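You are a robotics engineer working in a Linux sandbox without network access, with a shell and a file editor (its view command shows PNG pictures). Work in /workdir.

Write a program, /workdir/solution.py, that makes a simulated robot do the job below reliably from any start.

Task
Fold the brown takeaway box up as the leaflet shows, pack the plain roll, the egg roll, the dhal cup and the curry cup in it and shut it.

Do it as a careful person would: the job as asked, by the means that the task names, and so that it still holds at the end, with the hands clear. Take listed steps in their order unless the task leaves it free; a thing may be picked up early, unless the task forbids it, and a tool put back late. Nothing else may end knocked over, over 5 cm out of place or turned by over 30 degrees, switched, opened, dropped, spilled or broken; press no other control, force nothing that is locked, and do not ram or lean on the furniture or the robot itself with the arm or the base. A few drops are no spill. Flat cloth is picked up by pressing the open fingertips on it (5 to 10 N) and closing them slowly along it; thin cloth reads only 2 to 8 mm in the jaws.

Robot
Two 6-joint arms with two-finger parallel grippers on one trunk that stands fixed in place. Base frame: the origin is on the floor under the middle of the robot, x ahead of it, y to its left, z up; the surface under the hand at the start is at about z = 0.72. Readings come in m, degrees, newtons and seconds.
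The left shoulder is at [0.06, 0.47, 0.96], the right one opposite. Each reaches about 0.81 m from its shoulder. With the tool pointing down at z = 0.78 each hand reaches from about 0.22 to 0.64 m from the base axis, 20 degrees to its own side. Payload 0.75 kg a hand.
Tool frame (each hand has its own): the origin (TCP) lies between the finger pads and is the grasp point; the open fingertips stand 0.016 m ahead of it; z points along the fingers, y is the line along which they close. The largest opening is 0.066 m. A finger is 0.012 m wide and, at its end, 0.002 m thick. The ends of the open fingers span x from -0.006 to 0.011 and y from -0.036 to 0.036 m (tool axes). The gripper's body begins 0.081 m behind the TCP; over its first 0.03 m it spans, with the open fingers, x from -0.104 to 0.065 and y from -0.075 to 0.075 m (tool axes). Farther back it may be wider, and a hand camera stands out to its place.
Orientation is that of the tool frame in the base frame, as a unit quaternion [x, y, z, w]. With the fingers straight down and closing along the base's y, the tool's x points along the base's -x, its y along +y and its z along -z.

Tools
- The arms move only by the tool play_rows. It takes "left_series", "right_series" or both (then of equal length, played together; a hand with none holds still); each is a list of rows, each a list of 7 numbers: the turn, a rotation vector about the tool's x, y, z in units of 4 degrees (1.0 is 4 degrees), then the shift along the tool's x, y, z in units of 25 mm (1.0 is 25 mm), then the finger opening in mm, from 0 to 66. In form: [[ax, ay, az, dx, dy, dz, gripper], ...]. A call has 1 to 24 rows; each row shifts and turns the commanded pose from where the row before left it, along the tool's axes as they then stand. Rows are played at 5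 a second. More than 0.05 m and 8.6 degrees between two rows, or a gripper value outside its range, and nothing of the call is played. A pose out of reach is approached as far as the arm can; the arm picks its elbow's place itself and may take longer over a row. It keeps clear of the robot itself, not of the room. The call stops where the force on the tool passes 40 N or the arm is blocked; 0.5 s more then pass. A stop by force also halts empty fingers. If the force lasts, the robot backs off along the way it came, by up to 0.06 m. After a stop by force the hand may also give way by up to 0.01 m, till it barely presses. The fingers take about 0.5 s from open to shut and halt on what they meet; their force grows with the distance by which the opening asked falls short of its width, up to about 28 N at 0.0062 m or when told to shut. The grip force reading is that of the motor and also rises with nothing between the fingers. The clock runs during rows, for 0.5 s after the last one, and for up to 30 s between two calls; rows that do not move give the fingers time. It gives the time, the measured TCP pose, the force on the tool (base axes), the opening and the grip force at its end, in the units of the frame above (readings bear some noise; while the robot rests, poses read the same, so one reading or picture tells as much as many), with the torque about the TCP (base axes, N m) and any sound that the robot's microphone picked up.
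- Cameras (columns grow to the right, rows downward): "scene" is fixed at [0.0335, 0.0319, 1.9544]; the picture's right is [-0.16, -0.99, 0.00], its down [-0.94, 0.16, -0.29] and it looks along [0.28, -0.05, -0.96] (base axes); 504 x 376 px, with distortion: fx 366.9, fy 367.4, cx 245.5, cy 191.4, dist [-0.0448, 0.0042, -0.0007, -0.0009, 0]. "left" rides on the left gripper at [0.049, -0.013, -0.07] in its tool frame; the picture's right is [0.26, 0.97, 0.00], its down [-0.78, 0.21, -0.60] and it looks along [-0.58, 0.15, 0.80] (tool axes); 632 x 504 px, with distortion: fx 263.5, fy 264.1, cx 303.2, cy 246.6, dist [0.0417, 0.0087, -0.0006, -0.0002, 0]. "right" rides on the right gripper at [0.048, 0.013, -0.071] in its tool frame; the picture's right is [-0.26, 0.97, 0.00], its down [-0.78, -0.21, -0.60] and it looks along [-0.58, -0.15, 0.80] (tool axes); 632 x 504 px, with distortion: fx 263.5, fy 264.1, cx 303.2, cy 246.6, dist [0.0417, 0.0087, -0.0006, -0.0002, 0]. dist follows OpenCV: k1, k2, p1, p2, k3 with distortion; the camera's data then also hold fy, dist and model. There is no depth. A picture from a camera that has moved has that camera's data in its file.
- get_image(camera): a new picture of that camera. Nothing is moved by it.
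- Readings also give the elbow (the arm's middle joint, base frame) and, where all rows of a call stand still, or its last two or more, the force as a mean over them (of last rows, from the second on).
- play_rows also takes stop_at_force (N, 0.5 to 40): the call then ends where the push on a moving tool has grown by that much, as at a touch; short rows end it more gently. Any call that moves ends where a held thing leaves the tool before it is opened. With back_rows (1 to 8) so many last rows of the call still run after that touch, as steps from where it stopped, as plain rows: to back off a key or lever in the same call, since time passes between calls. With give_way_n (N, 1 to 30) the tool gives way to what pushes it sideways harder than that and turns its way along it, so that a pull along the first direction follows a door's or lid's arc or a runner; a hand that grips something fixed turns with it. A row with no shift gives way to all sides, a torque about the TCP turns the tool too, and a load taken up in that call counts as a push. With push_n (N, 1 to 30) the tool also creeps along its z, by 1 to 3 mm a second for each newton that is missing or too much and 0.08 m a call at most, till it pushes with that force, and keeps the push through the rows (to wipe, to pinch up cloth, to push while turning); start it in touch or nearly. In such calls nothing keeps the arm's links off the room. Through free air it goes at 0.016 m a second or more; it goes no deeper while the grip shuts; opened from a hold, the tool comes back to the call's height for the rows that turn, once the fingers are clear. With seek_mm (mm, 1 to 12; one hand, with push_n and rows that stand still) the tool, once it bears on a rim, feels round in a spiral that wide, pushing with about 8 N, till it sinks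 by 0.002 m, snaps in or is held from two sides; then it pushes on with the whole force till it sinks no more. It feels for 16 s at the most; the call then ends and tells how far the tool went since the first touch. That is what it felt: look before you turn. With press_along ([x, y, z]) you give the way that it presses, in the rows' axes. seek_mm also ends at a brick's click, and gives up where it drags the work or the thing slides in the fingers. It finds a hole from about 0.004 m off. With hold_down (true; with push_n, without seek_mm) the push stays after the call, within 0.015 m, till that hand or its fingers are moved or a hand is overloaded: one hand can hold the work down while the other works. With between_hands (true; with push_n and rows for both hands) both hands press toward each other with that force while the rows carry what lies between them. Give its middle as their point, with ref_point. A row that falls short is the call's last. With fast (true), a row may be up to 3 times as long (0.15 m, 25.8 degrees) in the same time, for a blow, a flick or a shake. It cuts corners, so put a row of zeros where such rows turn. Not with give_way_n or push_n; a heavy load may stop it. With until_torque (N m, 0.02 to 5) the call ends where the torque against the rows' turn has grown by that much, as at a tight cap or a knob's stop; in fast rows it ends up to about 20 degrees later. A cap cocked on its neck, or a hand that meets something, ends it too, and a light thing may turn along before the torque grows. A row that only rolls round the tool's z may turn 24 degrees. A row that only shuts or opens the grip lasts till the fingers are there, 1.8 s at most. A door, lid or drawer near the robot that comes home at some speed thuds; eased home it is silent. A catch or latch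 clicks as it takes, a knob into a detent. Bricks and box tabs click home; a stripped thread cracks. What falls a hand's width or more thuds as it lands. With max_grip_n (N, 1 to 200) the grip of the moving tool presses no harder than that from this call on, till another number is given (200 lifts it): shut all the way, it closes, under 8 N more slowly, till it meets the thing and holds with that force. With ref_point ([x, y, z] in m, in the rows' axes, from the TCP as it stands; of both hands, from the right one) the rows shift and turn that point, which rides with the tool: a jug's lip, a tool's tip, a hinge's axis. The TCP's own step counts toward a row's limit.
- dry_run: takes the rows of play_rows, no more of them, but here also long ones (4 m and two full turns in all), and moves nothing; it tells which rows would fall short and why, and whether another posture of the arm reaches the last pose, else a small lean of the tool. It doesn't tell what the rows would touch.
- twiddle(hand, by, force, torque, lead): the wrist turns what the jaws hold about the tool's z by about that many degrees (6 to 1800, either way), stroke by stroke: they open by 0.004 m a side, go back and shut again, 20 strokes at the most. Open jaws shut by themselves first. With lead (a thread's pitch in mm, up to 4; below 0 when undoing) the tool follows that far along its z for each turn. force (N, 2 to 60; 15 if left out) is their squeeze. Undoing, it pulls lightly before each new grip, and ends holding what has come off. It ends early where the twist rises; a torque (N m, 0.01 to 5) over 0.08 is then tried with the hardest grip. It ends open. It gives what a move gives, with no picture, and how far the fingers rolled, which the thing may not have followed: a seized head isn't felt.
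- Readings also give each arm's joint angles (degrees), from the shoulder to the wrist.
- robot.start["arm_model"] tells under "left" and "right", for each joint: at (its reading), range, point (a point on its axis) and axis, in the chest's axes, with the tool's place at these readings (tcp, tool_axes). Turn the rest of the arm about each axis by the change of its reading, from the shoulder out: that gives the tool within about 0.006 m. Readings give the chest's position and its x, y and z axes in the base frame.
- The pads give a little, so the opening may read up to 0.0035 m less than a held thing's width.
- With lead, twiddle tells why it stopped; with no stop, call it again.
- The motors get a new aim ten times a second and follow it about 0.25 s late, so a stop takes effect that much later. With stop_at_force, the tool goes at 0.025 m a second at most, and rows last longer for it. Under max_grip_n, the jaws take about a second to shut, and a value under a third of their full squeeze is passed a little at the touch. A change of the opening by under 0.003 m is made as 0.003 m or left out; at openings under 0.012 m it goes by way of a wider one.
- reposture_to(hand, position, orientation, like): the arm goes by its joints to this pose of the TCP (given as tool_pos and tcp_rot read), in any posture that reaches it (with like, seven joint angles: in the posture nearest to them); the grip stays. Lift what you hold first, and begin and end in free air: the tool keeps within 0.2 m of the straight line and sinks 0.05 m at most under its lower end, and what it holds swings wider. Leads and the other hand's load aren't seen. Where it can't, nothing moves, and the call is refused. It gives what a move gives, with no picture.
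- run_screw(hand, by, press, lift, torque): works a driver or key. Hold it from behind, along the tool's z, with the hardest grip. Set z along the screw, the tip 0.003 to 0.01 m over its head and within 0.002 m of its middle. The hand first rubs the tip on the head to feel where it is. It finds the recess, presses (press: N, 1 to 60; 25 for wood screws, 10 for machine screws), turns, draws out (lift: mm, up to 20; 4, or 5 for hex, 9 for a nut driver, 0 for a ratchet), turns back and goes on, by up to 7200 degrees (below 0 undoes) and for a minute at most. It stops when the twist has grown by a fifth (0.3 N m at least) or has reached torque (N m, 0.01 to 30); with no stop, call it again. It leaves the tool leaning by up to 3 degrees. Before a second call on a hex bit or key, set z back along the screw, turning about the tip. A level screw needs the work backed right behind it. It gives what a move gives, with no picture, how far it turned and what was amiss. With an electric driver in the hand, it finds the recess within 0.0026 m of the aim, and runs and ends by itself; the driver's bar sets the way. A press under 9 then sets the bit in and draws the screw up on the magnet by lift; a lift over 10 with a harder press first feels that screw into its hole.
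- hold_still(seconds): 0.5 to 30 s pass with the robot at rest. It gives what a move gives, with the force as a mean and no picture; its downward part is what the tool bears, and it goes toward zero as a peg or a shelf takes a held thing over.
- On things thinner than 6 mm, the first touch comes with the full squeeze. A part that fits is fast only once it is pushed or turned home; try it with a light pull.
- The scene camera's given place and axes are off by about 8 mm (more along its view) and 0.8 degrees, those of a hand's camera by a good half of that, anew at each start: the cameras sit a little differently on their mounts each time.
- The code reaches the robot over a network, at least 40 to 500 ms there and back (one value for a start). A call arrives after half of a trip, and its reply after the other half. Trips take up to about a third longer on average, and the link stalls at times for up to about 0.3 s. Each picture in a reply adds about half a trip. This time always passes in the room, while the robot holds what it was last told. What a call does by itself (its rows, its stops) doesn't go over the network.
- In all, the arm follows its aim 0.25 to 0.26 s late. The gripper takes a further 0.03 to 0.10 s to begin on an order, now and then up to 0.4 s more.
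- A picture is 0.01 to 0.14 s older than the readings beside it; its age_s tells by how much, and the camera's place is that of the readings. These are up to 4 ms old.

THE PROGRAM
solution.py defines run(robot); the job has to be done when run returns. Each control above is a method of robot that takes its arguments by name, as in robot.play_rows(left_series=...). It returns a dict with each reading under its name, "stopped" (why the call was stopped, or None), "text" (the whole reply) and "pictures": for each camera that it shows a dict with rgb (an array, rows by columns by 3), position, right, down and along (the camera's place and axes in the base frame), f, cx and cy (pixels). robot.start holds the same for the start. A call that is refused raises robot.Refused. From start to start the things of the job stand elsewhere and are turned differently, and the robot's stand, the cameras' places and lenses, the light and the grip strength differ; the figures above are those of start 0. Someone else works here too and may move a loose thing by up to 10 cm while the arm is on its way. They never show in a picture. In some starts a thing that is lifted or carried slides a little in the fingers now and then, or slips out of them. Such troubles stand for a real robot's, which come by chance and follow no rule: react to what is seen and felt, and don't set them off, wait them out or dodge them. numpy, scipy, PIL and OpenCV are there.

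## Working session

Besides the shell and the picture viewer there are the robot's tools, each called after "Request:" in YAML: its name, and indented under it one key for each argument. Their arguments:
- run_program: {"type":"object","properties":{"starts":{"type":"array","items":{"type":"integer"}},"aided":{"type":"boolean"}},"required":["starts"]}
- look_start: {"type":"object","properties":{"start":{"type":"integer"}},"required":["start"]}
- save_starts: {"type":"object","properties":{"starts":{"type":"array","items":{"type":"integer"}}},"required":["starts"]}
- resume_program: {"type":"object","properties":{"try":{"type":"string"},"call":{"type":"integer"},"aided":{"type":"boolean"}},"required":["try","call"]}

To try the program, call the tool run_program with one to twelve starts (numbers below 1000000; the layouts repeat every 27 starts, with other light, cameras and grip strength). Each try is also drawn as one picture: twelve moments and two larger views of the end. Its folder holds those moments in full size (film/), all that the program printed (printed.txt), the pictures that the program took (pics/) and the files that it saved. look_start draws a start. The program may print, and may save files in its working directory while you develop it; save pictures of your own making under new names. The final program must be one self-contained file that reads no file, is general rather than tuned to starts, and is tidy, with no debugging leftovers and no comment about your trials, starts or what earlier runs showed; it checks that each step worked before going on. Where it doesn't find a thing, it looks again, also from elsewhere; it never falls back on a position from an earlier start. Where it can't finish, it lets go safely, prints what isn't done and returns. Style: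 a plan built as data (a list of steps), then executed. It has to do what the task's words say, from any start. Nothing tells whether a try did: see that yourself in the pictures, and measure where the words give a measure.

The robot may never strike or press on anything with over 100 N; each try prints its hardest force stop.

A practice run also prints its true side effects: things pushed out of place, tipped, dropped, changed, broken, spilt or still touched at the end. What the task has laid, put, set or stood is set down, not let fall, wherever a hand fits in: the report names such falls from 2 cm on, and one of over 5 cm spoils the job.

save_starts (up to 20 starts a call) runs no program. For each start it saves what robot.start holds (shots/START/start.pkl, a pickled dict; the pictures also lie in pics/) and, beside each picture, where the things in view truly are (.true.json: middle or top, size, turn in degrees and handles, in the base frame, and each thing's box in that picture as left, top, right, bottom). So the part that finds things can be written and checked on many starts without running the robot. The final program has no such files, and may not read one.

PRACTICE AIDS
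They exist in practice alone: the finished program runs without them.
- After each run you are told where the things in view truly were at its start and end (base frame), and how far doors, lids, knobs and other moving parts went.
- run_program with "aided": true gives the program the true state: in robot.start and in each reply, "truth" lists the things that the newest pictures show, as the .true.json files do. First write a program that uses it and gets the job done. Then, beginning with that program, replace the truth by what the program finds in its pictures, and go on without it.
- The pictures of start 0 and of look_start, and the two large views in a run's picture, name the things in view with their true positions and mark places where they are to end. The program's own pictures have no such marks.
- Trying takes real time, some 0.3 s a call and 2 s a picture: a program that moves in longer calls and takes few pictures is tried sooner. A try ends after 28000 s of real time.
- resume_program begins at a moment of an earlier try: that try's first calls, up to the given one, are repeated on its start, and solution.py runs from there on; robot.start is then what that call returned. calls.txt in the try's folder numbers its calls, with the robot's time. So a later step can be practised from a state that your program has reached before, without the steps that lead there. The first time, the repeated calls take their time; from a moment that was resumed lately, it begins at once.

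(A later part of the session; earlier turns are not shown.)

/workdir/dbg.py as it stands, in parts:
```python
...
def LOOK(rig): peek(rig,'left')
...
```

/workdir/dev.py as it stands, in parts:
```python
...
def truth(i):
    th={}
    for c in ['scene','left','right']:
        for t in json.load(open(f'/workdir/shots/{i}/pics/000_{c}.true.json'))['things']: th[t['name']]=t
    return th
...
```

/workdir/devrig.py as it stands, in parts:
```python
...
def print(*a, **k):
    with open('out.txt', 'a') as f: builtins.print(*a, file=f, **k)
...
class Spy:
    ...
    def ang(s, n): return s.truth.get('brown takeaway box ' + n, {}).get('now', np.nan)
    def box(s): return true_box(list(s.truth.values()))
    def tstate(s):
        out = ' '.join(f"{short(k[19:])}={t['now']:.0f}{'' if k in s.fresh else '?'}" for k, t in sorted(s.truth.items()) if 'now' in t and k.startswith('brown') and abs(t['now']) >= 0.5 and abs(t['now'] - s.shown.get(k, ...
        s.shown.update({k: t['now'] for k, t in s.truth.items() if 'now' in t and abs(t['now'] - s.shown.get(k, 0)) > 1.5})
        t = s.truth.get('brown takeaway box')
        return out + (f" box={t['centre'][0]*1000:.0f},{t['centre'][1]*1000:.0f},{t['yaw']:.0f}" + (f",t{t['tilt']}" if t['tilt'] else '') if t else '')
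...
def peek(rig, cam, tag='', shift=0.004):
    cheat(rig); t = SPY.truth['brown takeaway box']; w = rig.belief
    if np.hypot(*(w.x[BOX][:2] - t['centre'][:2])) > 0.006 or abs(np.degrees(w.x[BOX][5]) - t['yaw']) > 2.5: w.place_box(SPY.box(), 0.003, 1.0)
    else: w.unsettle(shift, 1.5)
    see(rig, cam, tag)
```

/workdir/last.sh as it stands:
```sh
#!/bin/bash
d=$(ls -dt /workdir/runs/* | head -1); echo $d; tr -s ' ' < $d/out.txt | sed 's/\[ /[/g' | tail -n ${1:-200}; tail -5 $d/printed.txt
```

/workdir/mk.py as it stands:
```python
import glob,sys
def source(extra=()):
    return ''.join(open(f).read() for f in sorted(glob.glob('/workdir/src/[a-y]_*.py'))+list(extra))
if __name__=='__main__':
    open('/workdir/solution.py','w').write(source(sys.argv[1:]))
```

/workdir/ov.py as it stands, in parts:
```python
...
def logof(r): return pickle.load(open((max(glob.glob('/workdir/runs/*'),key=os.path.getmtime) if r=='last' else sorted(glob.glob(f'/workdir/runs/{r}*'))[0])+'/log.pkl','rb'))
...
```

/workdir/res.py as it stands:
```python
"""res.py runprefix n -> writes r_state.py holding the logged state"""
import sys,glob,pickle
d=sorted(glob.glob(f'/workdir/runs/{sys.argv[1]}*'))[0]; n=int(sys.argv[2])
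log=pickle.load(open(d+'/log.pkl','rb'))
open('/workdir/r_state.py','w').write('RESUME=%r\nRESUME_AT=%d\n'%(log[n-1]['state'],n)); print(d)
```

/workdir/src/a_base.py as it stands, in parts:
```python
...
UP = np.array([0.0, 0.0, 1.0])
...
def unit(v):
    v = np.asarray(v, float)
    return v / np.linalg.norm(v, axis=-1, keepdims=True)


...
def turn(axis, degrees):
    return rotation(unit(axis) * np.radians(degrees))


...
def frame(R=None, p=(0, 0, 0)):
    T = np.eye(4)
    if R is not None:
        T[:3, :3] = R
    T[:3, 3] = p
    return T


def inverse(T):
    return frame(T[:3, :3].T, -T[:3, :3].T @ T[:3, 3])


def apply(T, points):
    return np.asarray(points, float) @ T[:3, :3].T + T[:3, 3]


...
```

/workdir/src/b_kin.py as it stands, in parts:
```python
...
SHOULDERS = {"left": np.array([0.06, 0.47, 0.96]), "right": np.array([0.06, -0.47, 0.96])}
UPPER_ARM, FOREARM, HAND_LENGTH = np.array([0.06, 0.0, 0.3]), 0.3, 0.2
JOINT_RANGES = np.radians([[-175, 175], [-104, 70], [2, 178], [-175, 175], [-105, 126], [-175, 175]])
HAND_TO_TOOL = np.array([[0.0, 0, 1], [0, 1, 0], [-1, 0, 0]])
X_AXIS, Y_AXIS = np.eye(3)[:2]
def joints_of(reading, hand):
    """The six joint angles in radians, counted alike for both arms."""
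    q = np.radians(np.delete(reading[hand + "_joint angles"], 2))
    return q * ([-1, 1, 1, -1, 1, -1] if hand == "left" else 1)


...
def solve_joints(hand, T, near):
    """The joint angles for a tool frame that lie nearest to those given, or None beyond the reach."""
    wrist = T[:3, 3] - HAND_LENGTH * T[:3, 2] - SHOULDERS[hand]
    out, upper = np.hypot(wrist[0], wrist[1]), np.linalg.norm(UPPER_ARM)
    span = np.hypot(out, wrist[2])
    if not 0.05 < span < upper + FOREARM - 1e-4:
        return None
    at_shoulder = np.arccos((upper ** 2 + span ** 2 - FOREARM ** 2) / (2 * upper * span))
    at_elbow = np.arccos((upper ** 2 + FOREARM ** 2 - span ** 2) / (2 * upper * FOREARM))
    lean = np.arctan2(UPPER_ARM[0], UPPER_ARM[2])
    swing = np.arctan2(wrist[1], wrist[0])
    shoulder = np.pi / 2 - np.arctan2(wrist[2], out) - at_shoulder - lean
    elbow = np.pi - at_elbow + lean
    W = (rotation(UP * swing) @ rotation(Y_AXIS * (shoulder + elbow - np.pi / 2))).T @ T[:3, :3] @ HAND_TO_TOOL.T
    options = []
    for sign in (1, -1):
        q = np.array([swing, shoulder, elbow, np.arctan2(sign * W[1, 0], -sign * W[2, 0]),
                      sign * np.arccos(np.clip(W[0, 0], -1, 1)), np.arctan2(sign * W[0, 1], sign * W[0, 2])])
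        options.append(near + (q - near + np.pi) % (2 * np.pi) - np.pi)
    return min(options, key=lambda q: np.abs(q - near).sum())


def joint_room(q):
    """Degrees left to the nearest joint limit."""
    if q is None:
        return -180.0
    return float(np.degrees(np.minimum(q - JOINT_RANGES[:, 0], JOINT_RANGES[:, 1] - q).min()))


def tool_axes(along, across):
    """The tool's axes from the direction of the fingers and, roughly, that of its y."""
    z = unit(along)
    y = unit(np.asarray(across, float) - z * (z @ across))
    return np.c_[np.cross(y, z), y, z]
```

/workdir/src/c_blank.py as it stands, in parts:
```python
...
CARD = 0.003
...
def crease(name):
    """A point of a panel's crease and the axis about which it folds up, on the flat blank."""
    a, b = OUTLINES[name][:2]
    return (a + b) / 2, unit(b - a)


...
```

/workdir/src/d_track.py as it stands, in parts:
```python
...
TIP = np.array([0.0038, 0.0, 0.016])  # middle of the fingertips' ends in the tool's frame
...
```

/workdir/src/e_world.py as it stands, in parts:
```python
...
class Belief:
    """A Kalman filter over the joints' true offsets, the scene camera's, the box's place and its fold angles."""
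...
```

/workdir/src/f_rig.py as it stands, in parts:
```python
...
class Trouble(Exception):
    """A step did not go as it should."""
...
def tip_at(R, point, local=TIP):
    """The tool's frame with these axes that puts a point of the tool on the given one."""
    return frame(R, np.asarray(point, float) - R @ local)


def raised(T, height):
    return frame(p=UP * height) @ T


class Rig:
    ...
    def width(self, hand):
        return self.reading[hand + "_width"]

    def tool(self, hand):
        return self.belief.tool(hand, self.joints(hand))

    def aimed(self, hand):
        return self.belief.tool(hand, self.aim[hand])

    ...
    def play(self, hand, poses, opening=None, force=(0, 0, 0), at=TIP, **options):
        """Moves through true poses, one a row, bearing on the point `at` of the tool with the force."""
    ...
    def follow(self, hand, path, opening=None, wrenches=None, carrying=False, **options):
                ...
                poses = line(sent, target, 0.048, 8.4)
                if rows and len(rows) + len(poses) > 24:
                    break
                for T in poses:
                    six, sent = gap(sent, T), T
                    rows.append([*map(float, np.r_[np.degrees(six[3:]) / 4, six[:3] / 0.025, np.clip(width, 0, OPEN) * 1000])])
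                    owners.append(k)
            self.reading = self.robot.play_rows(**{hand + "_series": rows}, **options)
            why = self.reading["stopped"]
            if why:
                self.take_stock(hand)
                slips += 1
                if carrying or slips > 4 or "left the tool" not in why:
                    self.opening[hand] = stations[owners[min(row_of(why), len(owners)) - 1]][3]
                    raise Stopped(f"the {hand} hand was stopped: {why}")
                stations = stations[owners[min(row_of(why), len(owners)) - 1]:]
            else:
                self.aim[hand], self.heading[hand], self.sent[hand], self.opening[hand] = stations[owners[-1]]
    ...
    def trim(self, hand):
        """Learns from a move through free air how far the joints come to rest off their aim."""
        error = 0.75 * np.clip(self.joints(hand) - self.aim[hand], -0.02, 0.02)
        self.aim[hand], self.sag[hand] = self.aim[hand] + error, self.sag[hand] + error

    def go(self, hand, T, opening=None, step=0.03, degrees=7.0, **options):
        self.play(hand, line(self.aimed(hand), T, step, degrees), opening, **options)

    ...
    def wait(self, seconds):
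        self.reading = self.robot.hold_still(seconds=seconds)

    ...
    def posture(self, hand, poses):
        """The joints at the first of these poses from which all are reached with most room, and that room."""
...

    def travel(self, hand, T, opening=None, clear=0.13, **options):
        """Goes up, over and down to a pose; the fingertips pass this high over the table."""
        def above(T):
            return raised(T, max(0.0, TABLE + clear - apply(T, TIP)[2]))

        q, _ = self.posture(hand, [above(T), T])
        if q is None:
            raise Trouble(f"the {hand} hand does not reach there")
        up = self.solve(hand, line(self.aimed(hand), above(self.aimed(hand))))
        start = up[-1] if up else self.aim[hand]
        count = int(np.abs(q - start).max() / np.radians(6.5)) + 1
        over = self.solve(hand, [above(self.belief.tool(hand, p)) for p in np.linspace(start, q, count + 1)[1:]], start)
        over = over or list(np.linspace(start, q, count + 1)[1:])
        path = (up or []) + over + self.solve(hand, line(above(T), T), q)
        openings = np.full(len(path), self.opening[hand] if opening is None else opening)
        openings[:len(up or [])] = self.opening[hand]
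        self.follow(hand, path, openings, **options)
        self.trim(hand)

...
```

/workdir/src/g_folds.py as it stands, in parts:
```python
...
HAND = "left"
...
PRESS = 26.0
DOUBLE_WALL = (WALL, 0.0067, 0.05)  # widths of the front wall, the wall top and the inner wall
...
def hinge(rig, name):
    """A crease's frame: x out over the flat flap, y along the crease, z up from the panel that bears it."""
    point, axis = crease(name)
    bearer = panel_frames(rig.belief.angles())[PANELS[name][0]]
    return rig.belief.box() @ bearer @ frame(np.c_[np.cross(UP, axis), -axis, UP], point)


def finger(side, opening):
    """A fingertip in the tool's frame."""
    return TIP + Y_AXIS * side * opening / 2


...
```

```bash
cd /workdir && ./last.sh | cut -c1-190
```

```text
/workdir/runs/043_start17
#173 look left m 0.80 [0.4178 0.1907] -2.9 | TRUE LBE=84 LFE=90 LS=84 RBE=84 RFE=86 RS=85 box=419,193,-2
along [0.3382 0.0122 -0.941 ] x [-0.9397 -0.0505 -0.3383]
#175 look left m 0.81 [0.4171 0.1896] -3.3 LLW=2(0) | TRUE box=419,193,-2
#177 grasped l aim [-59. 82. 9.] err [1.7 -0.9 1.2] [-0.3 -0.2 0. ] F [-2. 0. 4.] w 1.8 33.8 box=420,192,-2
#178 12.0 l aim [-59. 76. 43.] err [1.8 -0.8 3.1] [-0.3 -0.3 -0.1] F [0. 1. -3.] w 1.8 33.6 BW=-2 FW=4 box=419,189,-2,t10
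#179 28.0 l aim [-59. 58. 84.] err [2.8 0.8 0.6] [-0.2 -0.7 0.1] F [-4. 5. 2.] w 2.3 33.4 FW=13 LBE=87 box=418,181,-1,t23
#180 44.0 l aim [-59. 29. 120.] err [4.5 1.9 1.6] [0.1 -1. -0.1] F [-4. 6. 2.] w 2.5 32.9 FW=26 box=419,167,-1,t38
#181 60.0 l aim [-59. -9. 145.] err [4.4 3.1 1.3] [0.4 -1. -0.1] F [-3. 6. 4.] w 2.5 33.2 FW=47 LS=82 box=417,151,0,t54
#182 76.0 l aim [-59. -52. 160.] err [3.9 -0.4 3.1] [0.5 -1.4 -0.4] F [-4. 9. 5.] w 2.3 32.6 FW=70 WT=2 box=414,131,2,t72
#183 held l aim [-59. -52. 160.] err [3.9 -1.7 3.2] [0.5 -1.6 -0.5] F [-2. 5. 3.] w 2.3 33.1 LS=80 box=414,132,2,t72
#184 back l aim [-59. 82. 9.] err [-0. 1.1 0.3] [0.2 0.2 -0.4] F [1. -1. 2.] w 29.9 0.0 FW=38 LBE=84 LS=83 box=422,196,-1
#186 look left m 0.85 [0.421 0.1934] -1.8 LLW=2(0) | TRUE box=422,196,-1
```

```bash
cd /workdir
cat >> src/g_folds.py <<'EOF'


class Chain:
    """The hand at the front wall, the wall top and the inner wall. Points are (out, up) from the wall's crease."""

    def __init__(self, rig, shift=0.0):
        self.rig, self.G = rig, hinge(rig, "front wall") @ frame(p=Y_AXIS * shift)

    def angles(self):
        return np.array([self.rig.belief.angles()[name] for name in ("front wall", "wall top", "inner wall")])

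    @staticmethod
    def point(angles, back, outward=0.0):
        """The point that far from the free edge and that far outward of the card's middle."""
        turns = np.radians(np.cumsum(angles))
        lengths = np.clip(sum(DOUBLE_WALL) - back - np.r_[0, np.cumsum(DOUBLE_WALL)[:2]], 0, DOUBLE_WALL)
        a = turns[np.flatnonzero(lengths)[-1]]
        return np.array([lengths @ np.cos(turns) + outward * np.sin(a), lengths @ np.sin(turns) - outward * np.cos(a)])

    def pose(self, lean, point, which, opening):
        """The inner (1), the outer (-1) or both (0) fingertips at a point."""
        axes = turn(-Y_AXIS, lean) @ tool_axes(-UP, -X_AXIS)
        return self.G @ tip_at(axes, (point[0], 0, point[1]), finger(which, opening))

    def work(self, stations, asked=None, force=(0, 0), **options):
        force = np.broadcast_to(force, (len(stations), 2)) @ self.G[:3, [0, 2]].T
        self.rig.play(HAND, [self.pose(*station) for station in stations],
                      [station[3] for station in stations] if asked is None else asked, force, **options)


def back_off(lean, point, length):
    return point + length * np.array([-np.sin(np.radians(lean)), np.cos(np.radians(lean))])


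def raise_front(rig):
    """Pinches the front panels down to the wall top, stands the wall up and bends the wall top over."""
    depth, lean = 0.057, -7.0

    def above(height):
        hand = Chain(rig)
        return hand, (lean, back_off(lean, hand.point(hand.angles(), depth, -CARD / 2), height), 1, 0.062)

    hand, station = above(0.07)
    rig.travel(HAND, hand.pose(*station), 0.062, 0.1)
    LOOK(rig)
    hand.work([above(height)[1] for height in (0.055, 0.04, 0.025, 0.015, 0.01)])
    rig.trim(HAND)
    hand = Chain(rig)
    start = hand.angles()
    hand.work([above(height)[1] for height in (0.005, 0.001, -0.001, -0.001)]); CH(hand, 'landed')
    stations = []
    for share in np.linspace(0, 1, 14):
        wall, t = start[0] + share * (88 - start[0]), lean * (1 - share)
        opening = max(depth * np.sin(np.radians(90 + t - wall - start[1:].sum())), 0) + CARD - 0.004
        stations.append((t, hand.point((wall, 0, 0), depth, -CARD / 2), 1, max(opening, 0)))
    hand.work(stations[:7], force=(0, -2), max_grip_n=22); CH(hand, 'half')
    hand.work(stations[7:] + stations[-1:], force=(0, -2)); CH(hand, 'up')
    top = hand.point((88, 0, 0), depth)
    hand.work([(t, top, 0, 0) for t in np.linspace(0, 35, 8)], force=(-2, -5)); CH(hand, 35)
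    hand.work([(t, top, 0, 0) for t in np.linspace(40, 72, 8)], force=(-2, -5)); CH(hand, 72)
    rig.wait(8); CH(hand, 'held')
    back = [(t, hand.point((wall, 0, 0), depth), 0, 0) for t, wall in zip(np.linspace(72, 0, 13), np.linspace(88, 55, 13))]
    hand.work(back + [(*back[-1][:3], 0.03)] * 2); CH(hand, 'back')
    hand.work([(0, back[-1][1] + (0, height), 0, 0.03) for height in (0.01, 0.03, 0.05, 0.07, 0.085)])
    LOOK(rig)


def roll_over(rig):
    """Turns the inner wall over the ears, pushes it down and squeezes it home."""
    depth = 0.024

    def above(height):
        hand = Chain(rig)
        lean = hand.angles().sum() - 90
        return hand, (lean, back_off(lean, hand.point(hand.angles(), depth), height), 0, 0.03)

    hand, station = above(0.05)
    rig.travel(HAND, hand.pose(*station), 0.03, 0.1)
    LOOK(rig)
    hand.work([above(height)[1] for height in (0.04, 0.025, 0.012)])
    rig.trim(HAND)
    hand, station = above(0)
    hand.work([station] * 5, [0.03, 0.03, 0, 0, 0], max_grip_n=200); CH(hand, 'pinched')
    path = np.linspace(hand.angles(), (90, 70, 0), 16)
    hand.work([(angles.sum() - 90 + 5 * k / 15, hand.point(angles, depth), 0, 0) for k, angles in enumerate(path)], force=(-1, -3)); CH(hand, 'turned')
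    spot = hand.point((90, 72, 0), depth, CARD / 2)
    hand.work([(70, spot, -1, g) for g in (0.003, 0.012, 0.022, 0.036)], force=(-2, -9)); CH(hand, 'opened')
    hand.work([(t, spot, -1, 0.036) for t in np.linspace(65, -6, 12)], force=(-2, -9)); CH(hand, 'righted')
    hand.work([(-6, hand.point((90, top, 0), depth, CARD / 2), -1, 0.036) for top in (78, 84, 90, 93)], force=(-3, -12)); CH(hand, 'level')
    spot = hand.point((90, 90, 5), depth, CARD / 2)
    hand.work([(-6, spot, -1, g) for g in (0.024, 0.012, 0, 0)] + [(t, spot, 0, 0) for t in (0, 6, 12)], force=(-3, -12)); CH(hand, 'shut')
    hand.work([(12, spot, 1, g) for g in (0.012, 0.024, 0.036, 0.04)], force=(-3, -12)); CH(hand, 'swapped')
    stations = []
    for inner in np.linspace(5, 85, 15):
        spot = hand.point((90, 90, inner), depth, CARD / 2)
        stations.append((np.interp(inner, [5, 25], [12, 0]), spot, 1, -spot[0] + np.interp(inner, [20, 45], [0.007, 0])))
    hand.work(stations[:7], force=(0, -14)); CH(hand, 'down')
    hand.work(stations[7:], force=(0, -8), max_grip_n=14); CH(hand, 'in')
    deep = [(0, (-0.0033, height), 0, 0.008) for height in (0.024, 0.019, 0.014, 0.01, 0.01)]
    hand.work(deep, force=(0, -10)); CH(hand, 'deep')
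    hand.work(deep[-1:] * 5, 0, force=(0, -10), max_grip_n=200); CH(hand, 'squeezed')
    hand.work([(*deep[-1][:3], 0.03)] * 3); CH(hand, 'open')
    hand.work([(0, (-0.0033, height), 0, 0.04) for height in (0.02, 0.04, 0.06, 0.08, 0.1)])
    LOOK(rig)
EOF
cat >> dbg.py <<'EOF'
def CH(hand,t):
    rig=hand.rig; M=inverse(hand.G)@rig.tool('left'); g=rig.width('left'); b=SPY.truth['brown takeaway box']
    print(f'#{len(SPY.log)}',t,'FTI',[round(SPY.ang(n)) for n in('front wall','wall top','inner wall')],'w',round(g*1000,1),rig.reading['left_gripper_force'],'A',(1000*apply(M,finger(1,g))).round(0)[::2],'B',(1000*apply(M,finger(-1,g))).round(0)[::2],'F',(hand.G[:3,:3].T@rig.reading['left_force']).round(0)[::2],SPY.tstate())
EOF
cat > t15.py <<'EOF'
def test(rig):
    raise_front(rig); roll_over(rig)
EOF
python3 res.py 043 186; python3 mk.py devrig.py r_state.py dbg.py t15.py
```

```text
/workdir/runs/043_start17
```

Request:
resume_program:
  try: "runs/043_start17"
  call: 186
  aided: true

```text
start 17: the program ran to its end; ended at 456 s after 29 calls; force stops 0; side effects: none; picture: runs/044_start17/film.png
truly, at the start (base frame, m): brown takeaway box middle [0.417, 0.207, 0.721], turned -3.0 degrees; plain roll middle [0.489, -0.044, 0.733], turned -88.0 degrees; brown takeaway box inside top [0.417, 0.209, 0.723], turned -3.0 degrees; egg roll middle [0.553, -0.154, 0.733], turned -91.0 degrees; dhal cup middle [0.33, -0.102, 0.734], turned 67.0 degrees; curry cup middle [0.422, -0.109, 0.734], turned -92.0 degrees; brown takeaway box front wall middle [0.413, 0.099, 0.721], turned to -0.0 degrees (shut 90.0, open 0.0); brown takeaway box wall top middle [0.411, 0.069, 0.721], turned to -0.0 degrees (shut 90.0, open 0.0); brown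 takeaway box left side middle [0.294, 0.213, 0.721], turned to -0.0 degrees (shut 90.0, open 0.0); brown takeaway box left front ear middle [0.29, 0.105, 0.721], turned to -0.0 degrees (shut 90.0, open 0.0); brown takeaway box inner wall middle [0.41, 0.04, 0.721], turned to -0.0 degrees (shut 90.0, open 0.0); brown takeaway box back wall middle [0.422, 0.316, 0.721], turned to -0.0 degrees (shut 90.0, open 0.0); brown takeaway box right side middle [0.54, 0.202, 0.721], turned to 0.0 degrees (shut 90.0, open 0.0); brown takeaway box right front ear middle [0.536, 0.095, 0.721], turned to -0.0 degrees (shut 90.0, open 0.0); brown takeaway box left back ear middle [0.299, 0.32, 0.721], turned to 0.0 degrees (shut 90.0, open 0.0); brown takeaway box right back ear middle [0.545, 0.31, 0.721], turned to 0.0 degrees (shut 90.0, open 0.0)
truly, at the end (base frame, m): brown takeaway box middle [0.412, 0.27, 0.722], turned 1.0 degrees; plain roll middle [0.489, -0.044, 0.733], turned -88.0 degrees; brown takeaway box inside top [0.412, 0.272, 0.723], turned 1.0 degrees; egg roll middle [0.553, -0.154, 0.733], turned -91.0 degrees; dhal cup middle [0.33, -0.102, 0.734], turned 67.0 degrees; curry cup middle [0.422, -0.109, 0.734], turned -92.0 degrees; brown takeaway box inner wall middle [0.414, 0.131, 0.765], turned to 3.3 degrees (shut 90.0, open 0.0); brown takeaway box wall top middle [0.414, 0.136, 0.736], turned to 63.9 degrees (shut 90.0, open 0.0); brown takeaway box front wall middle [0.414, 0.163, 0.727], turned to 12.5 degrees (shut 90.0, open 0.0); brown takeaway box right front ear middle [0.48, 0.191, 0.748], turned to 85.9 degrees (shut 90.0, open 0.0); brown takeaway box left front ear middle [0.346, 0.191, 0.749], turned to 89.9 degrees (shut 90.0, open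 0.0); brown takeaway box right side middle [0.509, 0.272, 0.748], turned to 90.5 degrees (shut 90.0, open 0.0); brown takeaway box left side middle [0.315, 0.269, 0.748], turned to 89.0 degrees (shut 90.0, open 0.0); brown takeaway box right back ear middle [0.478, 0.353, 0.748], turned to 83.0 degrees (shut 90.0, open 0.0); brown takeaway box back wall middle [0.411, 0.379, 0.722], turned to -0.1 degrees (shut 90.0, open 0.0); leaflet middle [0.77, 0.097, 0.841], turned -92.0 degrees
truly, parts that move: brown takeaway box front wall turns from 90 (shut) to 0 (open) degrees: -0 at the start, -0 to 70.3 on the way, 12.5 at the end; brown takeaway box wall top turns from 90 (shut) to 0 (open) degrees: -0 at the start, -0 to 123.9 on the way, 63.9 at the end; brown takeaway box left side turns from 90 (shut) to 0 (open) degrees: -0 at the start, -0 to 90.4 on the way, 89 at the end; brown takeaway box left front ear turns from 90 (shut) to 0 (open) degrees: -0 at the start, -0 to 97.7 on the way, 89.9 at the end; brown takeaway box inner wall turns from 90 (shut) to 0 (open) degrees: -0 at the start, -0 to 16 on the way, 3.3 at the end; brown takeaway box back wall turns from 90 (shut) to 0 (open) degrees: -0 at the start, -2 to 0.6 on the way, -0.1 at the end; brown takeaway box right side turns from 90 (shut) to 0 (open) degrees: 0 at the start, 0 to 91.2 on the way, 90.5 at the end; brown takeaway box right front ear turns from 90 (shut) to 0 (open) degrees: -0 at the start, -0 to 98.7 on the way, 85.9 at the end
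```

```bash
cd /workdir && ./last.sh | cut -c1-190
```

```text
/workdir/runs/044_start17
#188 look left m 0.96 [0.4255 0.1925] -1.0 LLW=2(0) | TRUE FW=38 LBE=84 LFE=89 LS=83 RBE=84 RFE=85 RS=85 box=422,196,-1
#190 landed FTI [36, 1, 1] w 61.9 0.1 A [40. 32.] B [102. 25.] F [2. 2.] FW=36 box=422,195,-1
#191 half FTI [45, 8, 8] w 19.6 1.8 A [26. 46.] B [46. 44.] F [9. -1.] FW=45 IW=8 WT=8 box=422,210,-1
#192 up FTI [67, 12, 11] w 2.1 19.8 A [1. 56.] B [3. 56.] F [7. 1.] FW=67 IW=11 WT=12 box=422,215,0
#193 35 FTI [64, 42, 16] w 2.3 20.0 A [-2. 54.] B [-0. 56.] F [2. 8.] FW=64 IW=16 WT=42 box=422,217,-1
#194 72 FTI [58, 89, 13] w 2.1 20.1 A [-1. 48.] B [-0. 50.] F [0. 7.] FW=58 IW=13 WT=89 box=422,218,-1
#195 held FTI [58, 91, 11] w 2.1 20.0 A [-1. 47.] B [-1. 49.] F [1. 6.] WT=91 box=422,218,-1
#196 back FTI [39, 52, 4] w 29.9 0.0 A [13. 43.] B [43. 43.] F [-7. 1.] FW=39 IW=4 WT=52 box=419,209,0
#198 look left m 0.80 [0.4193 0.2074] -0.1 LLW=2(0) | TRUE box=419,209,0
#200 look left m 0.65 [0.4195 0.2068] 0.8 LLW=2(0) | TRUE box=419,209,0
#202 pinched FTI [39, 52, 4] w 1.8 33.3 A [38. 65.] B [39. 65.] F [-6. 1.] box=417,210,1
#203 turned FTI [66, 88, 10] w 1.8 32.8 A [-31. 59.] B [-31. 60.] F [-1. 3.] FW=66 IW=10 LFE=91 WT=88 box=415,233,2,t1
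#204 opened FTI [58, 94, 9] w 36.3 2.0 A [-47. 25.] B [-33. 59.] F [1. 7.] FW=58 WT=94 box=414,241,1
#205 righted FTI [50, 97, 9] w 35.9 0.4 A [-71. 62.] B [-36. 58.] F [-4. 3.] FW=50 WT=97 box=412,246,1
#206 level FTI [48, 105, 9] w 35.4 0.0 A [-71. 58.] B [-35. 54.] F [2. 18.] FW=48 LS=89 RFE=88 RS=91 WT=105 box=412,246,1
#207 shut FTI [20, 124, 11] w 0.0 26.1 A [-43. 46.] B [-43. 46.] F [5. 1.] FW=20 IW=11 LFE=98 RFE=99 WT=124 box=411,251,2
#208 swapped FTI [25, 91, 6] w 40.3 1.1 A [-46. 41.] B [-6. 47.] F [-4. 3.] FW=25 IW=6 LFE=90 RFE=86 WT=91 box=411,251,2
#209 down FTI [30, 65, 4] w 29.0 0.0 A [-34. 23.] B [-5. 22.] F [-3. 2.] FW=30 IW=4 WT=65 box=410,264,1
#210 in FTI [28, 66, 4] w 12.6 7.5 A [-16. 22.] B [-4. 22.] F [-6. 3.] FW=28 box=412,260,1
#211 deep FTI [1, 84, 4] w 9.2 2.8 A [-8. 4.] B [1. 4.] F [-2. 4.] FW=1 WT=84 box=413,263,1
#212 squeezed FTI [1, 88, 3] w 2.3 33.3 A [-4. 3.] B [-2. 3.] F [-1. 3.] WT=88 box=412,265,1
#213 open FTI [1, 64, 3] w 30.1 0.1 A [-18. 3.] B [12. 3.] F [-2. -0.] WT=64 box=412,270,1
#215 look left m 0.89 [0.4141 0.2684] 0.6 LLW=2(0) | TRUE FW=12 box=412,270,1
```

```bash
cd /workdir
python3 - <<'EOF'
s=open('src/g_folds.py').read()
i=s.index('def raise_front')
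s=s[:i]+'''def pointing(hand, target, elevation):
    """Tool axes that point from the shoulder toward a place, this steeply down, with the camera underneath."""
    way = unit((target - SHOULDERS[hand]) * (1, 1, 0))
    return tool_axes(way * np.cos(np.radians(elevation)) - UP * np.sin(np.radians(elevation)), np.cross(UP, way))


def roll_over(rig):
    """The right hand sweeps the front panels up and over the ears; the left pins the floor, then squeezes them home."""
    depth, line_x = 0.019, -0.055

    def sweeper(angles, outward=0.005, depth=depth):
        hand = Chain(rig, line_x)
        u, z = hand.point(angles, depth, outward)
        return tip_at(pointing("right", hand.G[:3, 3], 40), apply(hand.G, (u, 0, z)))

    start = Chain(rig).angles()
    ready = sweeper(start, 0.02)
    view = tip_at(pointing("right", ready[:3, 3], 65), ready[:3, 3] + UP * 0.09 - rig.belief.box()[:3, 1] * 0.06)
    pin = Chain(rig, line_x)
    rig.travel(HAND, pin.pose(30, (-0.1, 0.08), 0, 0), 0, 0.1)
    LOOK(rig)
    rig.travel("right", view, 0, 0.15)
    peek(rig, "right")
    rig.go("right", raised(ready, 0.04) @ frame(p=-UP * 0.05))
    rig.trim("right")
    peek(rig, "right")
    pin = Chain(rig, line_x)
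    pin.work([(30, (-0.1, CARD / 2 + height), 0, 0) for height in (0.06, 0.04, 0.025, 0.012, 0.006, 0.002, 0, 0, 0)],
             force=np.outer([0] * 6 + [0.4, 1, 1], (0, -PRESS))); CH(pin, 'pinned')
    ready = sweeper(start, 0.02)
    rig.go("right", ready @ frame(p=-UP * 0.04))
    rig.go("right", ready, step=0.012)
    rig.trim("right"); CR(pin, 'ready')

    def sweep(path, normal, along=0.0):
        a = np.radians(np.sum(path, axis=1))
        force = (np.c_[-np.sin(a), np.cos(a)] * np.c_[normal * np.ones(len(a))] + np.c_[np.cos(a), np.sin(a)] * along) @ pin.G[:3, [0, 2]].T
        rig.play("right", [sweeper(angles) for angles in path], 0, force); CR(pin, str(path[-1]))

    sweep(np.linspace(start, (90, 0, 0), 12), 4)
    sweep(np.linspace((90, 0, 0), (90, 45, 0), 8), 9)
    sweep(np.linspace((90, 50, 0), (90, 90, 0), 8), 9, 2)
    sweep(np.linspace((90, 90, 4), (90, 90, 20), 5), 13, 3)
    pin.work([(30, (-0.1, height), 0, 0) for height in (0.002, 0.004, 0.02, 0.045, 0.07)]); CH(pin, 'unpinned')
    hand = Chain(rig, 0.03)

    def spot(inner):
        return hand.point((90, 90, inner), 0.016, CARD / 2)

    rig.go(HAND, hand.pose(42, spot(15) + (-0.012, 0.03), 1, 0.03), 0.03)
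    hand.work([(42, spot(15) + (0, height), 1, 0.03) for height in (0.018, 0.01, 0.004, 0)] + [(42, spot(22), 1, 0.03)] * 3,
              force=np.outer([0] * 4 + [0.5, 1, 1], (0, -11))); CH(hand, 'taken')
    rig.go("right", raised(rig.aimed("right"), 0.015) @ frame(p=-UP * 0.02), step=0.008)
    rig.go("right", raised(rig.aimed("right"), 0.06) @ frame(p=-UP * 0.13)); CR(hand, 'right away')
    hand.work([(t, spot(22), 1, 0.05) for t in np.linspace(42, 0, 9)], force=(0, -11)); CH(hand, 'righted')
    stations = [(0, spot(inner), 1, -spot(inner)[0] + np.interp(inner, [22, 40], [0.006, 0])) for inner in np.linspace(24, 85, 14)]
    hand.work(stations[:6], force=(0, -11), max_grip_n=14); CH(hand, 'down')
    hand.work(stations[6:], force=(0, -5)); CH(hand, 'in')
    deep = [(0, (-0.0033, height), 0, 0.008) for height in (0.018, 0.014, 0.01, 0.01)]
    hand.work(deep, force=(0, -10)); CH(hand, 'deep')
    hand.work(deep[-1:] * 5, 0, force=(0, -10), max_grip_n=200); CH(hand, 'squeezed')
    hand.work([(*deep[-1][:3], 0.03)] * 3); CH(hand, 'open')
    hand.work([(0, (-0.0033, height), 0, 0.04) for height in (0.02, 0.04, 0.06, 0.08, 0.1)])
    LOOK(rig)
'''
open('src/g_folds.py','w').write(s)
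EOF
cat >> dbg.py <<'EOF'
def CR(hand,t):
    rig=hand.rig; M=inverse(hand.G)@rig.tool('right'); A=inverse(hand.G)@rig.aimed('right')
    print(f'#{len(SPY.log)}',t,'FTI',[round(SPY.ang(n)) for n in('front wall','wall top','inner wall')],'R',(1000*apply(M,TIP)).round(0),'aim',(1000*apply(A,TIP)).round(0),'F',(hand.G[:3,:3].T@rig.reading['right_force']).round(0)[::2],SPY.tstate())
EOF
cat > t15.py <<'EOF'
def test(rig):
    roll_over(rig)
EOF
python3 res.py 043 186; python3 mk.py devrig.py r_state.py dbg.py t15.py; python3 - <<'EOF'
import sys; sys.path.insert(0,'/workdir')
from dev import *
print(pointing('right',np.array([.4,.1,.75]),40)); b=Belief()
class R: belief=b
print(hinge(R,'front wall'))
EOF
```

```text
/workdir/runs/043_start17
[[-0.3293 -0.8588  0.3924]
 [-0.552   0.5123  0.6579]
 [-0.766  -0.     -0.6428]]
[[ 0.      1.      0.      0.    ]
 [-1.      0.      0.     -0.0815]
 [ 0.      0.      1.      0.7215]
 [ 0.      0.      0.      1.    ]]
```

Request:
resume_program:
  try: "runs/043_start17"
  call: 186
  aided: true

```text
start 17: the program ran to its end; ended at 412 s after 9 calls; force stops 0; side effects: order box is still touched; order box left back ear is still touched; picture: runs/045_start17/film.png
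truly, at the start (base frame, m): brown takeaway box middle [0.417, 0.207, 0.721], turned -3.0 degrees; plain roll middle [0.489, -0.044, 0.733], turned -88.0 degrees; brown takeaway box inside top [0.417, 0.209, 0.723], turned -3.0 degrees; egg roll middle [0.553, -0.154, 0.733], turned -91.0 degrees; dhal cup middle [0.33, -0.102, 0.734], turned 67.0 degrees; curry cup middle [0.422, -0.109, 0.734], turned -92.0 degrees; brown takeaway box front wall middle [0.413, 0.099, 0.721], turned to -0.0 degrees (shut 90.0, open 0.0); brown takeaway box wall top middle [0.411, 0.069, 0.721], turned to -0.0 degrees (shut 90.0, open 0.0); brown takeaway box left side middle [0.294, 0.213, 0.721], turned to -0.0 degrees (shut 90.0, open 0.0); brown takeaway box left front ear middle [0.29, 0.105, 0.721], turned to -0.0 degrees (shut 90.0, open 0.0); brown takeaway box inner wall middle [0.41, 0.04, 0.721], turned to -0.0 degrees (shut 90.0, open 0.0); brown takeaway box back wall middle [0.422, 0.316, 0.721], turned to -0.0 degrees (shut 90.0, open 0.0); brown takeaway box right side middle [0.54, 0.202, 0.721], turned to 0.0 degrees (shut 90.0, open 0.0); brown takeaway box right front ear middle [0.536, 0.095, 0.721], turned to -0.0 degrees (shut 90.0, open 0.0); brown takeaway box left back ear middle [0.299, 0.32, 0.721], turned to 0.0 degrees (shut 90.0, open 0.0); brown takeaway box right back ear middle [0.545, 0.31, 0.721], turned to 0.0 degrees (shut 90.0, open 0.0)
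truly, at the end (base frame, m): brown takeaway box middle [0.422, 0.196, 0.721], turned -1.0 degrees; plain roll middle [0.489, -0.044, 0.733], turned -88.0 degrees; brown takeaway box inside top [0.422, 0.197, 0.723], turned -1.0 degrees; egg roll middle [0.553, -0.154, 0.733], turned -91.0 degrees; dhal cup middle [0.33, -0.102, 0.734], turned 67.0 degrees; curry cup middle [0.422, -0.109, 0.734], turned -92.0 degrees; brown takeaway box left side middle [0.323, 0.197, 0.748], turned to 83.4 degrees (shut 90.0, open 0.0); brown takeaway box left back ear middle [0.353, 0.28, 0.751], turned to 80.9 degrees (shut 90.0, open 0.0); brown takeaway box inner wall middle [0.42, 0.047, 0.775], turned to 1.3 degrees (shut 90.0, open 0.0); brown takeaway box back wall middle [0.424, 0.304, 0.721], turned to 0.0 degrees (shut 90.0, open 0.0); brown takeaway box wall top middle [0.42, 0.069, 0.756], turned to 1.3 degrees (shut 90.0, open 0.0); brown takeaway box left front ear middle [0.351, 0.118, 0.751], turned to 89.0 degrees (shut 90.0, open 0.0); brown takeaway box front wall middle [0.421, 0.093, 0.738], turned to 37.9 degrees (shut 90.0, open 0.0); brown takeaway box right back ear middle [0.493, 0.276, 0.75], turned to 83.5 degrees (shut 90.0, open 0.0); brown takeaway box right side middle [0.521, 0.194, 0.748], turned to 85.3 degrees (shut 90.0, open 0.0); brown takeaway box right front ear middle [0.49, 0.114, 0.75], turned to 85.2 degrees (shut 90.0, open 0.0)
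truly, parts that move: brown takeaway box front wall turns from 90 (shut) to 0 (open) degrees: -0 at the start, -0 to 37.9 on the way, 37.9 at the end; brown takeaway box wall top turns from 90 (shut) to 0 (open) degrees: -0 at the start, -0 to 1.3 on the way, 1.3 at the end; brown takeaway box left side turns from 90 (shut) to 0 (open) degrees: -0 at the start, -0 to 83.4 on the way, 83.4 at the end; brown takeaway box left front ear turns from 90 (shut) to 0 (open) degrees: -0 at the start, -0 to 89 on the way, 89 at the end; brown takeaway box inner wall turns from 90 (shut) to 0 (open) degrees: -0 at the start, -0 to 1.3 on the way, 1.3 at the end; brown takeaway box back wall turns from 90 (shut) to 0 (open) degrees: -0 at the start, -0.1 to -0 on the way, 0 at the end; brown takeaway box right side turns from 90 (shut) to 0 (open) degrees: 0 at the start, 0 to 85.3 on the way, 85.3 at the end; brown takeaway box right front ear turns from 90 (shut) to 0 (open) degrees: -0 at the start, -0 to 85.2 on the way, 85.2 at the end
```

```bash
cd /workdir && ./last.sh | cut -c1-190
```

```text
/workdir/runs/045_start17
#188 look left m 0.66 [0.4195 0.1944] -1.3 LLW=2(0) | TRUE FW=38 LBE=84 LFE=89 LS=83 RBE=84 RFE=85 RS=85 box=422,196,-1
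#190 look right m 0.99 [0.4197 0.1942] -1.2 LLW=2(0) | TRUE box=422,196,-1
 >> #191 None ["right hand out of reach, approached as far as the arm can: row 4 (row 4: the arm can't take that pose from this posture; short by 0.009 m and 6.0 degrees)"]
#192 look right m 0.97 [0.4205 0.1963] -1.4 LLW=2(0) | TRUE box=422,196,-1
#193 pinned FTI [38, 1, 1] w 0.0 25.7 A [-101. 2.] B [-101. 2.] F [1. 27.] LBE=81 box=422,196,-1
#195 ready FTI [38, 1, 1] R [107. -9. 34.] aim [90. 2. 43.] F [6. 3.] box=422,196,-1
Traceback (most recent call last):
 File "solution.py", line 1038, in run
 try: test(rig)
 ~~~~^^^^^
 File "solution.py", line 1085, in test
 roll_over(rig)
 ~~~~~~~~~^^^^^
 File "solution.py", line 949, in roll_over
 sweep(np.linspace(start, (90, 0, 0), 12), 4)
 ~~~~~^^^^^^^^^^^^^^^^^^^^^^^^^^^^^^^^^^^^^^^
 File "solution.py", line 947, in sweep
 rig.play("right", [sweeper(angles) for angles in path], 0, force); CR(pin, str(path[-1]))
 ~~~~~~~~^^^^^^^^^^^^^^^^^^^^^^^^^^^^^^^^^^^^^^^^^^^^^^^^^^^^^^^^^
 File "solution.py", line 557, in play
 raise Trouble(f"the {hand} hand does not reach there")
<run_path>.Trouble: the right hand does not reach there
```

```bash
cd /workdir && python3 - <<'EOF'
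from ov import *
log=logof('045')
for n in (189,191,194,195):
    e=log[n-1]; print(n,e['kind'],np.degrees(joints_of(e['r'],'right')).round(1),len(e['kw'].get('right_series',[])))
    d,b,t=pickle.loads(e['state']); print('  aim',np.degrees(d['aim']['right']).round(1),'off',np.degrees(b['x'][6:12]).round(1))
print(log[190]['r']['text'][-900:])
print(np.round(log[190]['kw']['right_series'],2))
print(start(17)['arm_model']['right'])
EOF
```

```text
189 play_rows [55.1 23.5 96.3  3.  35.5 -6.2] 12
  aim [55.1 23.5 96.3  3.  35.4 -6.1] off [0. 0. 0. 0. 0. 0.]
191 play_rows [ 56.4  23.6 109.5  45.9   4.8 -49.5] 4
  aim [ 56.5  25.  111.8 -23.7  -9.   20.1] off [ 0.4  0.5  0.3 -0.1 -0.3 -0.1]
194 play_rows [  56.7   31.9  109.8  145.1    6.3 -149.3] 3
  aim [ 57.1  34.7 110.  -15.2 -15.6  12.7] off [ 0.2 -0.1  0.2 -0.8  0.4 -0.7]
195 play_rows [  57.    39.5  103.4  146.     6.5 -148.2] 4
  aim [ 57.1  41.1 102.3 -14.5 -13.5  12.3] off [ 0.2 -0.1  0.2 -0.8  0.4 -0.7]
os: [0.3634, 0.2236, 0.8094]
left_tcp_rot: [0.024, 0.969, -0.244, -0.03]
left_force: [1.1, -0.1, 2.2]
left_wrist_torque: [-0.01, 0.08, 0.01]
left_width: 0.0
left_gripper_force: 26.6
left_joint angles: [25.7, 21.1, 0.0, 120.0, 45.7, 39.4, -13.4]
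left_elbow: [0.2069, 0.3991, 1.2179]
right_tool_pos: [0.3436, -0.0209, 0.8615]
right_tcp_rot: [-0.475, 0.797, 0.19, 0.32]
right_force: [1.2, 0.5, 1.3]
right_wrist_torque: [-0.01, 0.05, 0.06]
right_width: 0.0
right_gripper_force: 26.1
right_joint angles: [56.4, 23.6, 0.0, 109.5, 45.9, 4.8, -49.5]
right_elbow: [0.157, -0.324, 1.2111]
right hand out of reach, approached as far as the arm can: row 4 (row 4: the arm can't take that pose from this posture; short by 0.009 m and 6.0 degrees)
right joints allow a turn about the tool's z of: [240.0, -130.0]
chest position: [0.0, 0.0001, 0.9599]
chest axes: [[1.0, 0.0, 0.0], [0.0, 1.0, 0.0], [0.0, 0.0, 1.0]]
[[-0.09 -1.98 -0.15 -0.36  0.21 -0.13  0.  ]
 [-0.12 -1.34 -0.12  0.24  0.22  0.63  0.  ]
 [-0.08 -1.46 -0.13  0.16  0.19  0.45  0.  ]
 [-0.2  -1.63 -0.06  0.03  0.26  0.34  0.  ]]
{'at': [53.38, 23.48, 0.0, 72.99, -0.01, 85.03, 52.98], 'range': [[-175.0, 175.0], [-104.0, 70.0], [0.0, 0.0], [2.0, 178.0], [-175.0, 175.0], [-105.0, 126.0], [-175.0, 175.0]], 'point': [[0.06, -0.47, -0.048], [0.06, -0.47, 0.0], [0.06, -0.47, 0.0], [0.1639, -0.3302, 0.2514], [0.2824, -0.1707, 0.2289], [0.3417, -0.091, 0.2176], [0.3401, -0.0932, 0.1129]], 'axis': [[0.0, 0.0, 1.0], [-0.8026, 0.5965, 0.0], [0.0, 0.0, 0.0], [-0.8026, 0.5965, 0.0], [0.5927, 0.7975, -0.1127], [-0.8026, 0.5965, -0.0001], [-0.0156, -0.0211, -0.9997]], 'slides': [False, False, False, False, False, False, False], 'tcp': [0.3387, -0.0952, 0.0179], 'tool_axes': [[-0.9999, -0.0061, 0.0149], [-0.0064, 0.9998, -0.021], [-0.0148, -0.0211, -0.9997]]}
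```

```bash
cd /workdir && python3 - <<'EOF'
s=open('src/b_kin.py').read()
s=s.replace("[-175, 175], [-105, 126], [-175, 175]])","[-175, 175], [10, 126], [-175, 175]])  # the wrist stays bent")
i=s.index("    options = []"); j=s.index("def joint_room")
s=s[:i]+"""    q = np.array([swing, shoulder, elbow, np.arctan2(W[1, 0], -W[2, 0]),
                  np.arccos(np.clip(W[0, 0], -1, 1)), np.arctan2(W[0, 1], W[0, 2])])
    return near + (q - near + np.pi) % (2 * np.pi) - np.pi


"""+s[j:]
open('src/b_kin.py','w').write(s)
s=open('src/f_rig.py').read()
s=s.replace("""            why = self.reading["stopped"]
""","""            why = self.reading["stopped"] or "".join(re.findall(r"out of reach.*", self.reading["text"]))
""")
s=s.replace('''    def travel(''','''    def choose(self, hand, options, poses):
        """Of options in falling order of liking, the first whose poses leave the joints good room, else the roomiest."""
        best = (None, 0.0)
        for option in options:
            room = self.posture(hand, poses(option))[1]
            if room > 10:
                return option
            best = max(best, (option, room), key=lambda pair: pair[1])
        if best[0] is None:
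            raise Trouble(f"the {hand} hand does not reach there")
        return best[0]

    def travel(''')
open('src/f_rig.py','w').write(s)
s=open('src/g_folds.py').read()
s=s.replace('''def pointing(hand, target, elevation):
    """Tool axes that point from the shoulder toward a place, this steeply down, with the camera underneath."""
    way = unit((target - SHOULDERS[hand]) * (1, 1, 0))
''','''def pointing(way, elevation):
    """Tool axes that point along a level way and this steeply down, with the camera underneath."""
''')
s=s.replace('''    def sweeper(angles, outward=0.005, depth=depth):
        hand = Chain(rig, line_x)
        u, z = hand.point(angles, depth, outward)
        return tip_at(pointing("right", hand.G[:3, 3], 40), apply(hand.G, (u, 0, z)))

    start = Chain(rig).angles()
''','''    def sweeper(angles, outward=0.005, axes=None):
        hand = Chain(rig, line_x)
        u, z = hand.point(angles, depth, outward)
        return tip_at(chosen if axes is None else axes, apply(hand.G, (u, 0, z)))

    start = Chain(rig).angles()
    ways = [turn(UP, slant) @ rig.belief.box()[:3, 1] for slant in (0, -15, 15, -30, 30)]
    chosen = rig.choose("right", [pointing(way, elevation) for elevation in (45, 50, 40, 55, 35) for way in ways],
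                        lambda axes: [sweeper(start, 0.02, axes) @ frame(p=-UP * 0.06)] + [sweeper(angles, 0.005, axes) for angles in (start, (90, 0, 0), (90, 50, 0), (90, 90, 25))])
    print('chosen', chosen[:, 2])
''')
s=s.replace('''pointing("right", ready[:3, 3], 65)''','''pointing(unit(chosen[:, 2] * (1, 1, 0)), 70)''')
s=s.replace("pin.pose(30, (-0.1, 0.08), 0, 0)","pin.pose(20, (-0.09, 0.08), 0, 0)").replace("(30, (-0.1, CARD / 2 + height), 0, 0)","(20, (-0.09, CARD / 2 + height), 0, 0)").replace("(30, (-0.1, height), 0, 0)","(20, (-0.09, height), 0, 0)")
open('src/g_folds.py','w').write(s)
EOF
python3 mk.py devrig.py r_state.py dbg.py t15.py
```

```text
(no output)
```

Request:
resume_program:
  try: "runs/043_start17"
  call: 186
  aided: true

```text
start 17: the program ran to its end; ended at 442 s after 26 calls; force stops 0; side effects: none; picture: runs/046_start17/film.png
truly, at the start (base frame, m): brown takeaway box middle [0.417, 0.207, 0.721], turned -3.0 degrees; plain roll middle [0.489, -0.044, 0.733], turned -88.0 degrees; brown takeaway box inside top [0.417, 0.209, 0.723], turned -3.0 degrees; egg roll middle [0.553, -0.154, 0.733], turned -91.0 degrees; dhal cup middle [0.33, -0.102, 0.734], turned 67.0 degrees; curry cup middle [0.422, -0.109, 0.734], turned -92.0 degrees; brown takeaway box front wall middle [0.413, 0.099, 0.721], turned to -0.0 degrees (shut 90.0, open 0.0); brown takeaway box wall top middle [0.411, 0.069, 0.721], turned to -0.0 degrees (shut 90.0, open 0.0); brown takeaway box left side middle [0.294, 0.213, 0.721], turned to -0.0 degrees (shut 90.0, open 0.0); brown takeaway box left front ear middle [0.29, 0.105, 0.721], turned to -0.0 degrees (shut 90.0, open 0.0); brown takeaway box inner wall middle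 [0.41, 0.04, 0.721], turned to -0.0 degrees (shut 90.0, open 0.0); brown takeaway box back wall middle [0.422, 0.316, 0.721], turned to -0.0 degrees (shut 90.0, open 0.0); brown takeaway box right side middle [0.54, 0.202, 0.721], turned to 0.0 degrees (shut 90.0, open 0.0); brown takeaway box right front ear middle [0.536, 0.095, 0.721], turned to -0.0 degrees (shut 90.0, open 0.0); brown takeaway box left back ear middle [0.299, 0.32, 0.721], turned to 0.0 degrees (shut 90.0, open 0.0); brown takeaway box right back ear middle [0.545, 0.31, 0.721], turned to 0.0 degrees (shut 90.0, open 0.0)
truly, at the end (base frame, m): brown takeaway box middle [0.43, 0.163, 0.722], turned 2.0 degrees; plain roll middle [0.489, -0.044, 0.733], turned -88.0 degrees; brown takeaway box inside top [0.43, 0.165, 0.723], turned 2.0 degrees; egg roll middle [0.553, -0.154, 0.733], turned -91.0 degrees; dhal cup middle [0.33, -0.102, 0.734], turned 67.0 degrees; curry cup middle [0.422, -0.109, 0.734], turned -92.0 degrees; brown takeaway box inner wall middle [0.434, 0.054, 0.788], turned to 24.5 degrees (shut 90.0, open 0.0); brown takeaway box right front ear middle [0.501, 0.086, 0.749], turned to 85.2 degrees (shut 90.0, open 0.0); brown takeaway box wall top middle [0.435, 0.043, 0.761], turned to 47.8 degrees (shut 90.0, open 0.0); brown takeaway box front wall middle [0.434, 0.062, 0.74], turned to 42.9 degrees (shut 90.0, open 0.0); brown takeaway box right side middle [0.527, 0.167, 0.748], turned to 88.7 degrees (shut 90.0, open 0.0); brown takeaway box left front ear middle [0.365, 0.082, 0.749], turned to 88.5 degrees (shut 90.0, open 0.0); brown takeaway box left side middle [0.333, 0.16, 0.748], turned to 88.7 degrees (shut 90.0, open 0.0); brown takeaway box right back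 ear middle [0.494, 0.248, 0.749], turned to 83.3 degrees (shut 90.0, open 0.0); brown takeaway box left back ear middle [0.359, 0.242, 0.749], turned to 83.5 degrees (shut 90.0, open 0.0); brown takeaway box back wall middle [0.425, 0.272, 0.722], turned to -0.1 degrees (shut 90.0, open 0.0)
truly, parts that move: brown takeaway box front wall turns from 90 (shut) to 0 (open) degrees: -0 at the start, -0 to 91.2 on the way, 42.9 at the end; brown takeaway box wall top turns from 90 (shut) to 0 (open) degrees: -0 at the start, -0 to 86.9 on the way, 47.8 at the end; brown takeaway box left side turns from 90 (shut) to 0 (open) degrees: -0 at the start, -0 to 88.8 on the way, 88.7 at the end; brown takeaway box left front ear turns from 90 (shut) to 0 (open) degrees: -0 at the start, -0 to 98.2 on the way, 88.5 at the end; brown takeaway box inner wall turns from 90 (shut) to 0 (open) degrees: -0 at the start, -0 to 47.6 on the way, 24.5 at the end; brown takeaway box back wall turns from 90 (shut) to 0 (open) degrees: -0 at the start, -0.1 to -0 on the way, -0.1 at the end; brown takeaway box right side turns from 90 (shut) to 0 (open) degrees: 0 at the start, 0 to 88.8 on the way, 88.7 at the end; brown takeaway box right front ear turns from 90 (shut) to 0 (open) degrees: -0 at the start, -0 to 101.8 on the way, 85.2 at the end
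```

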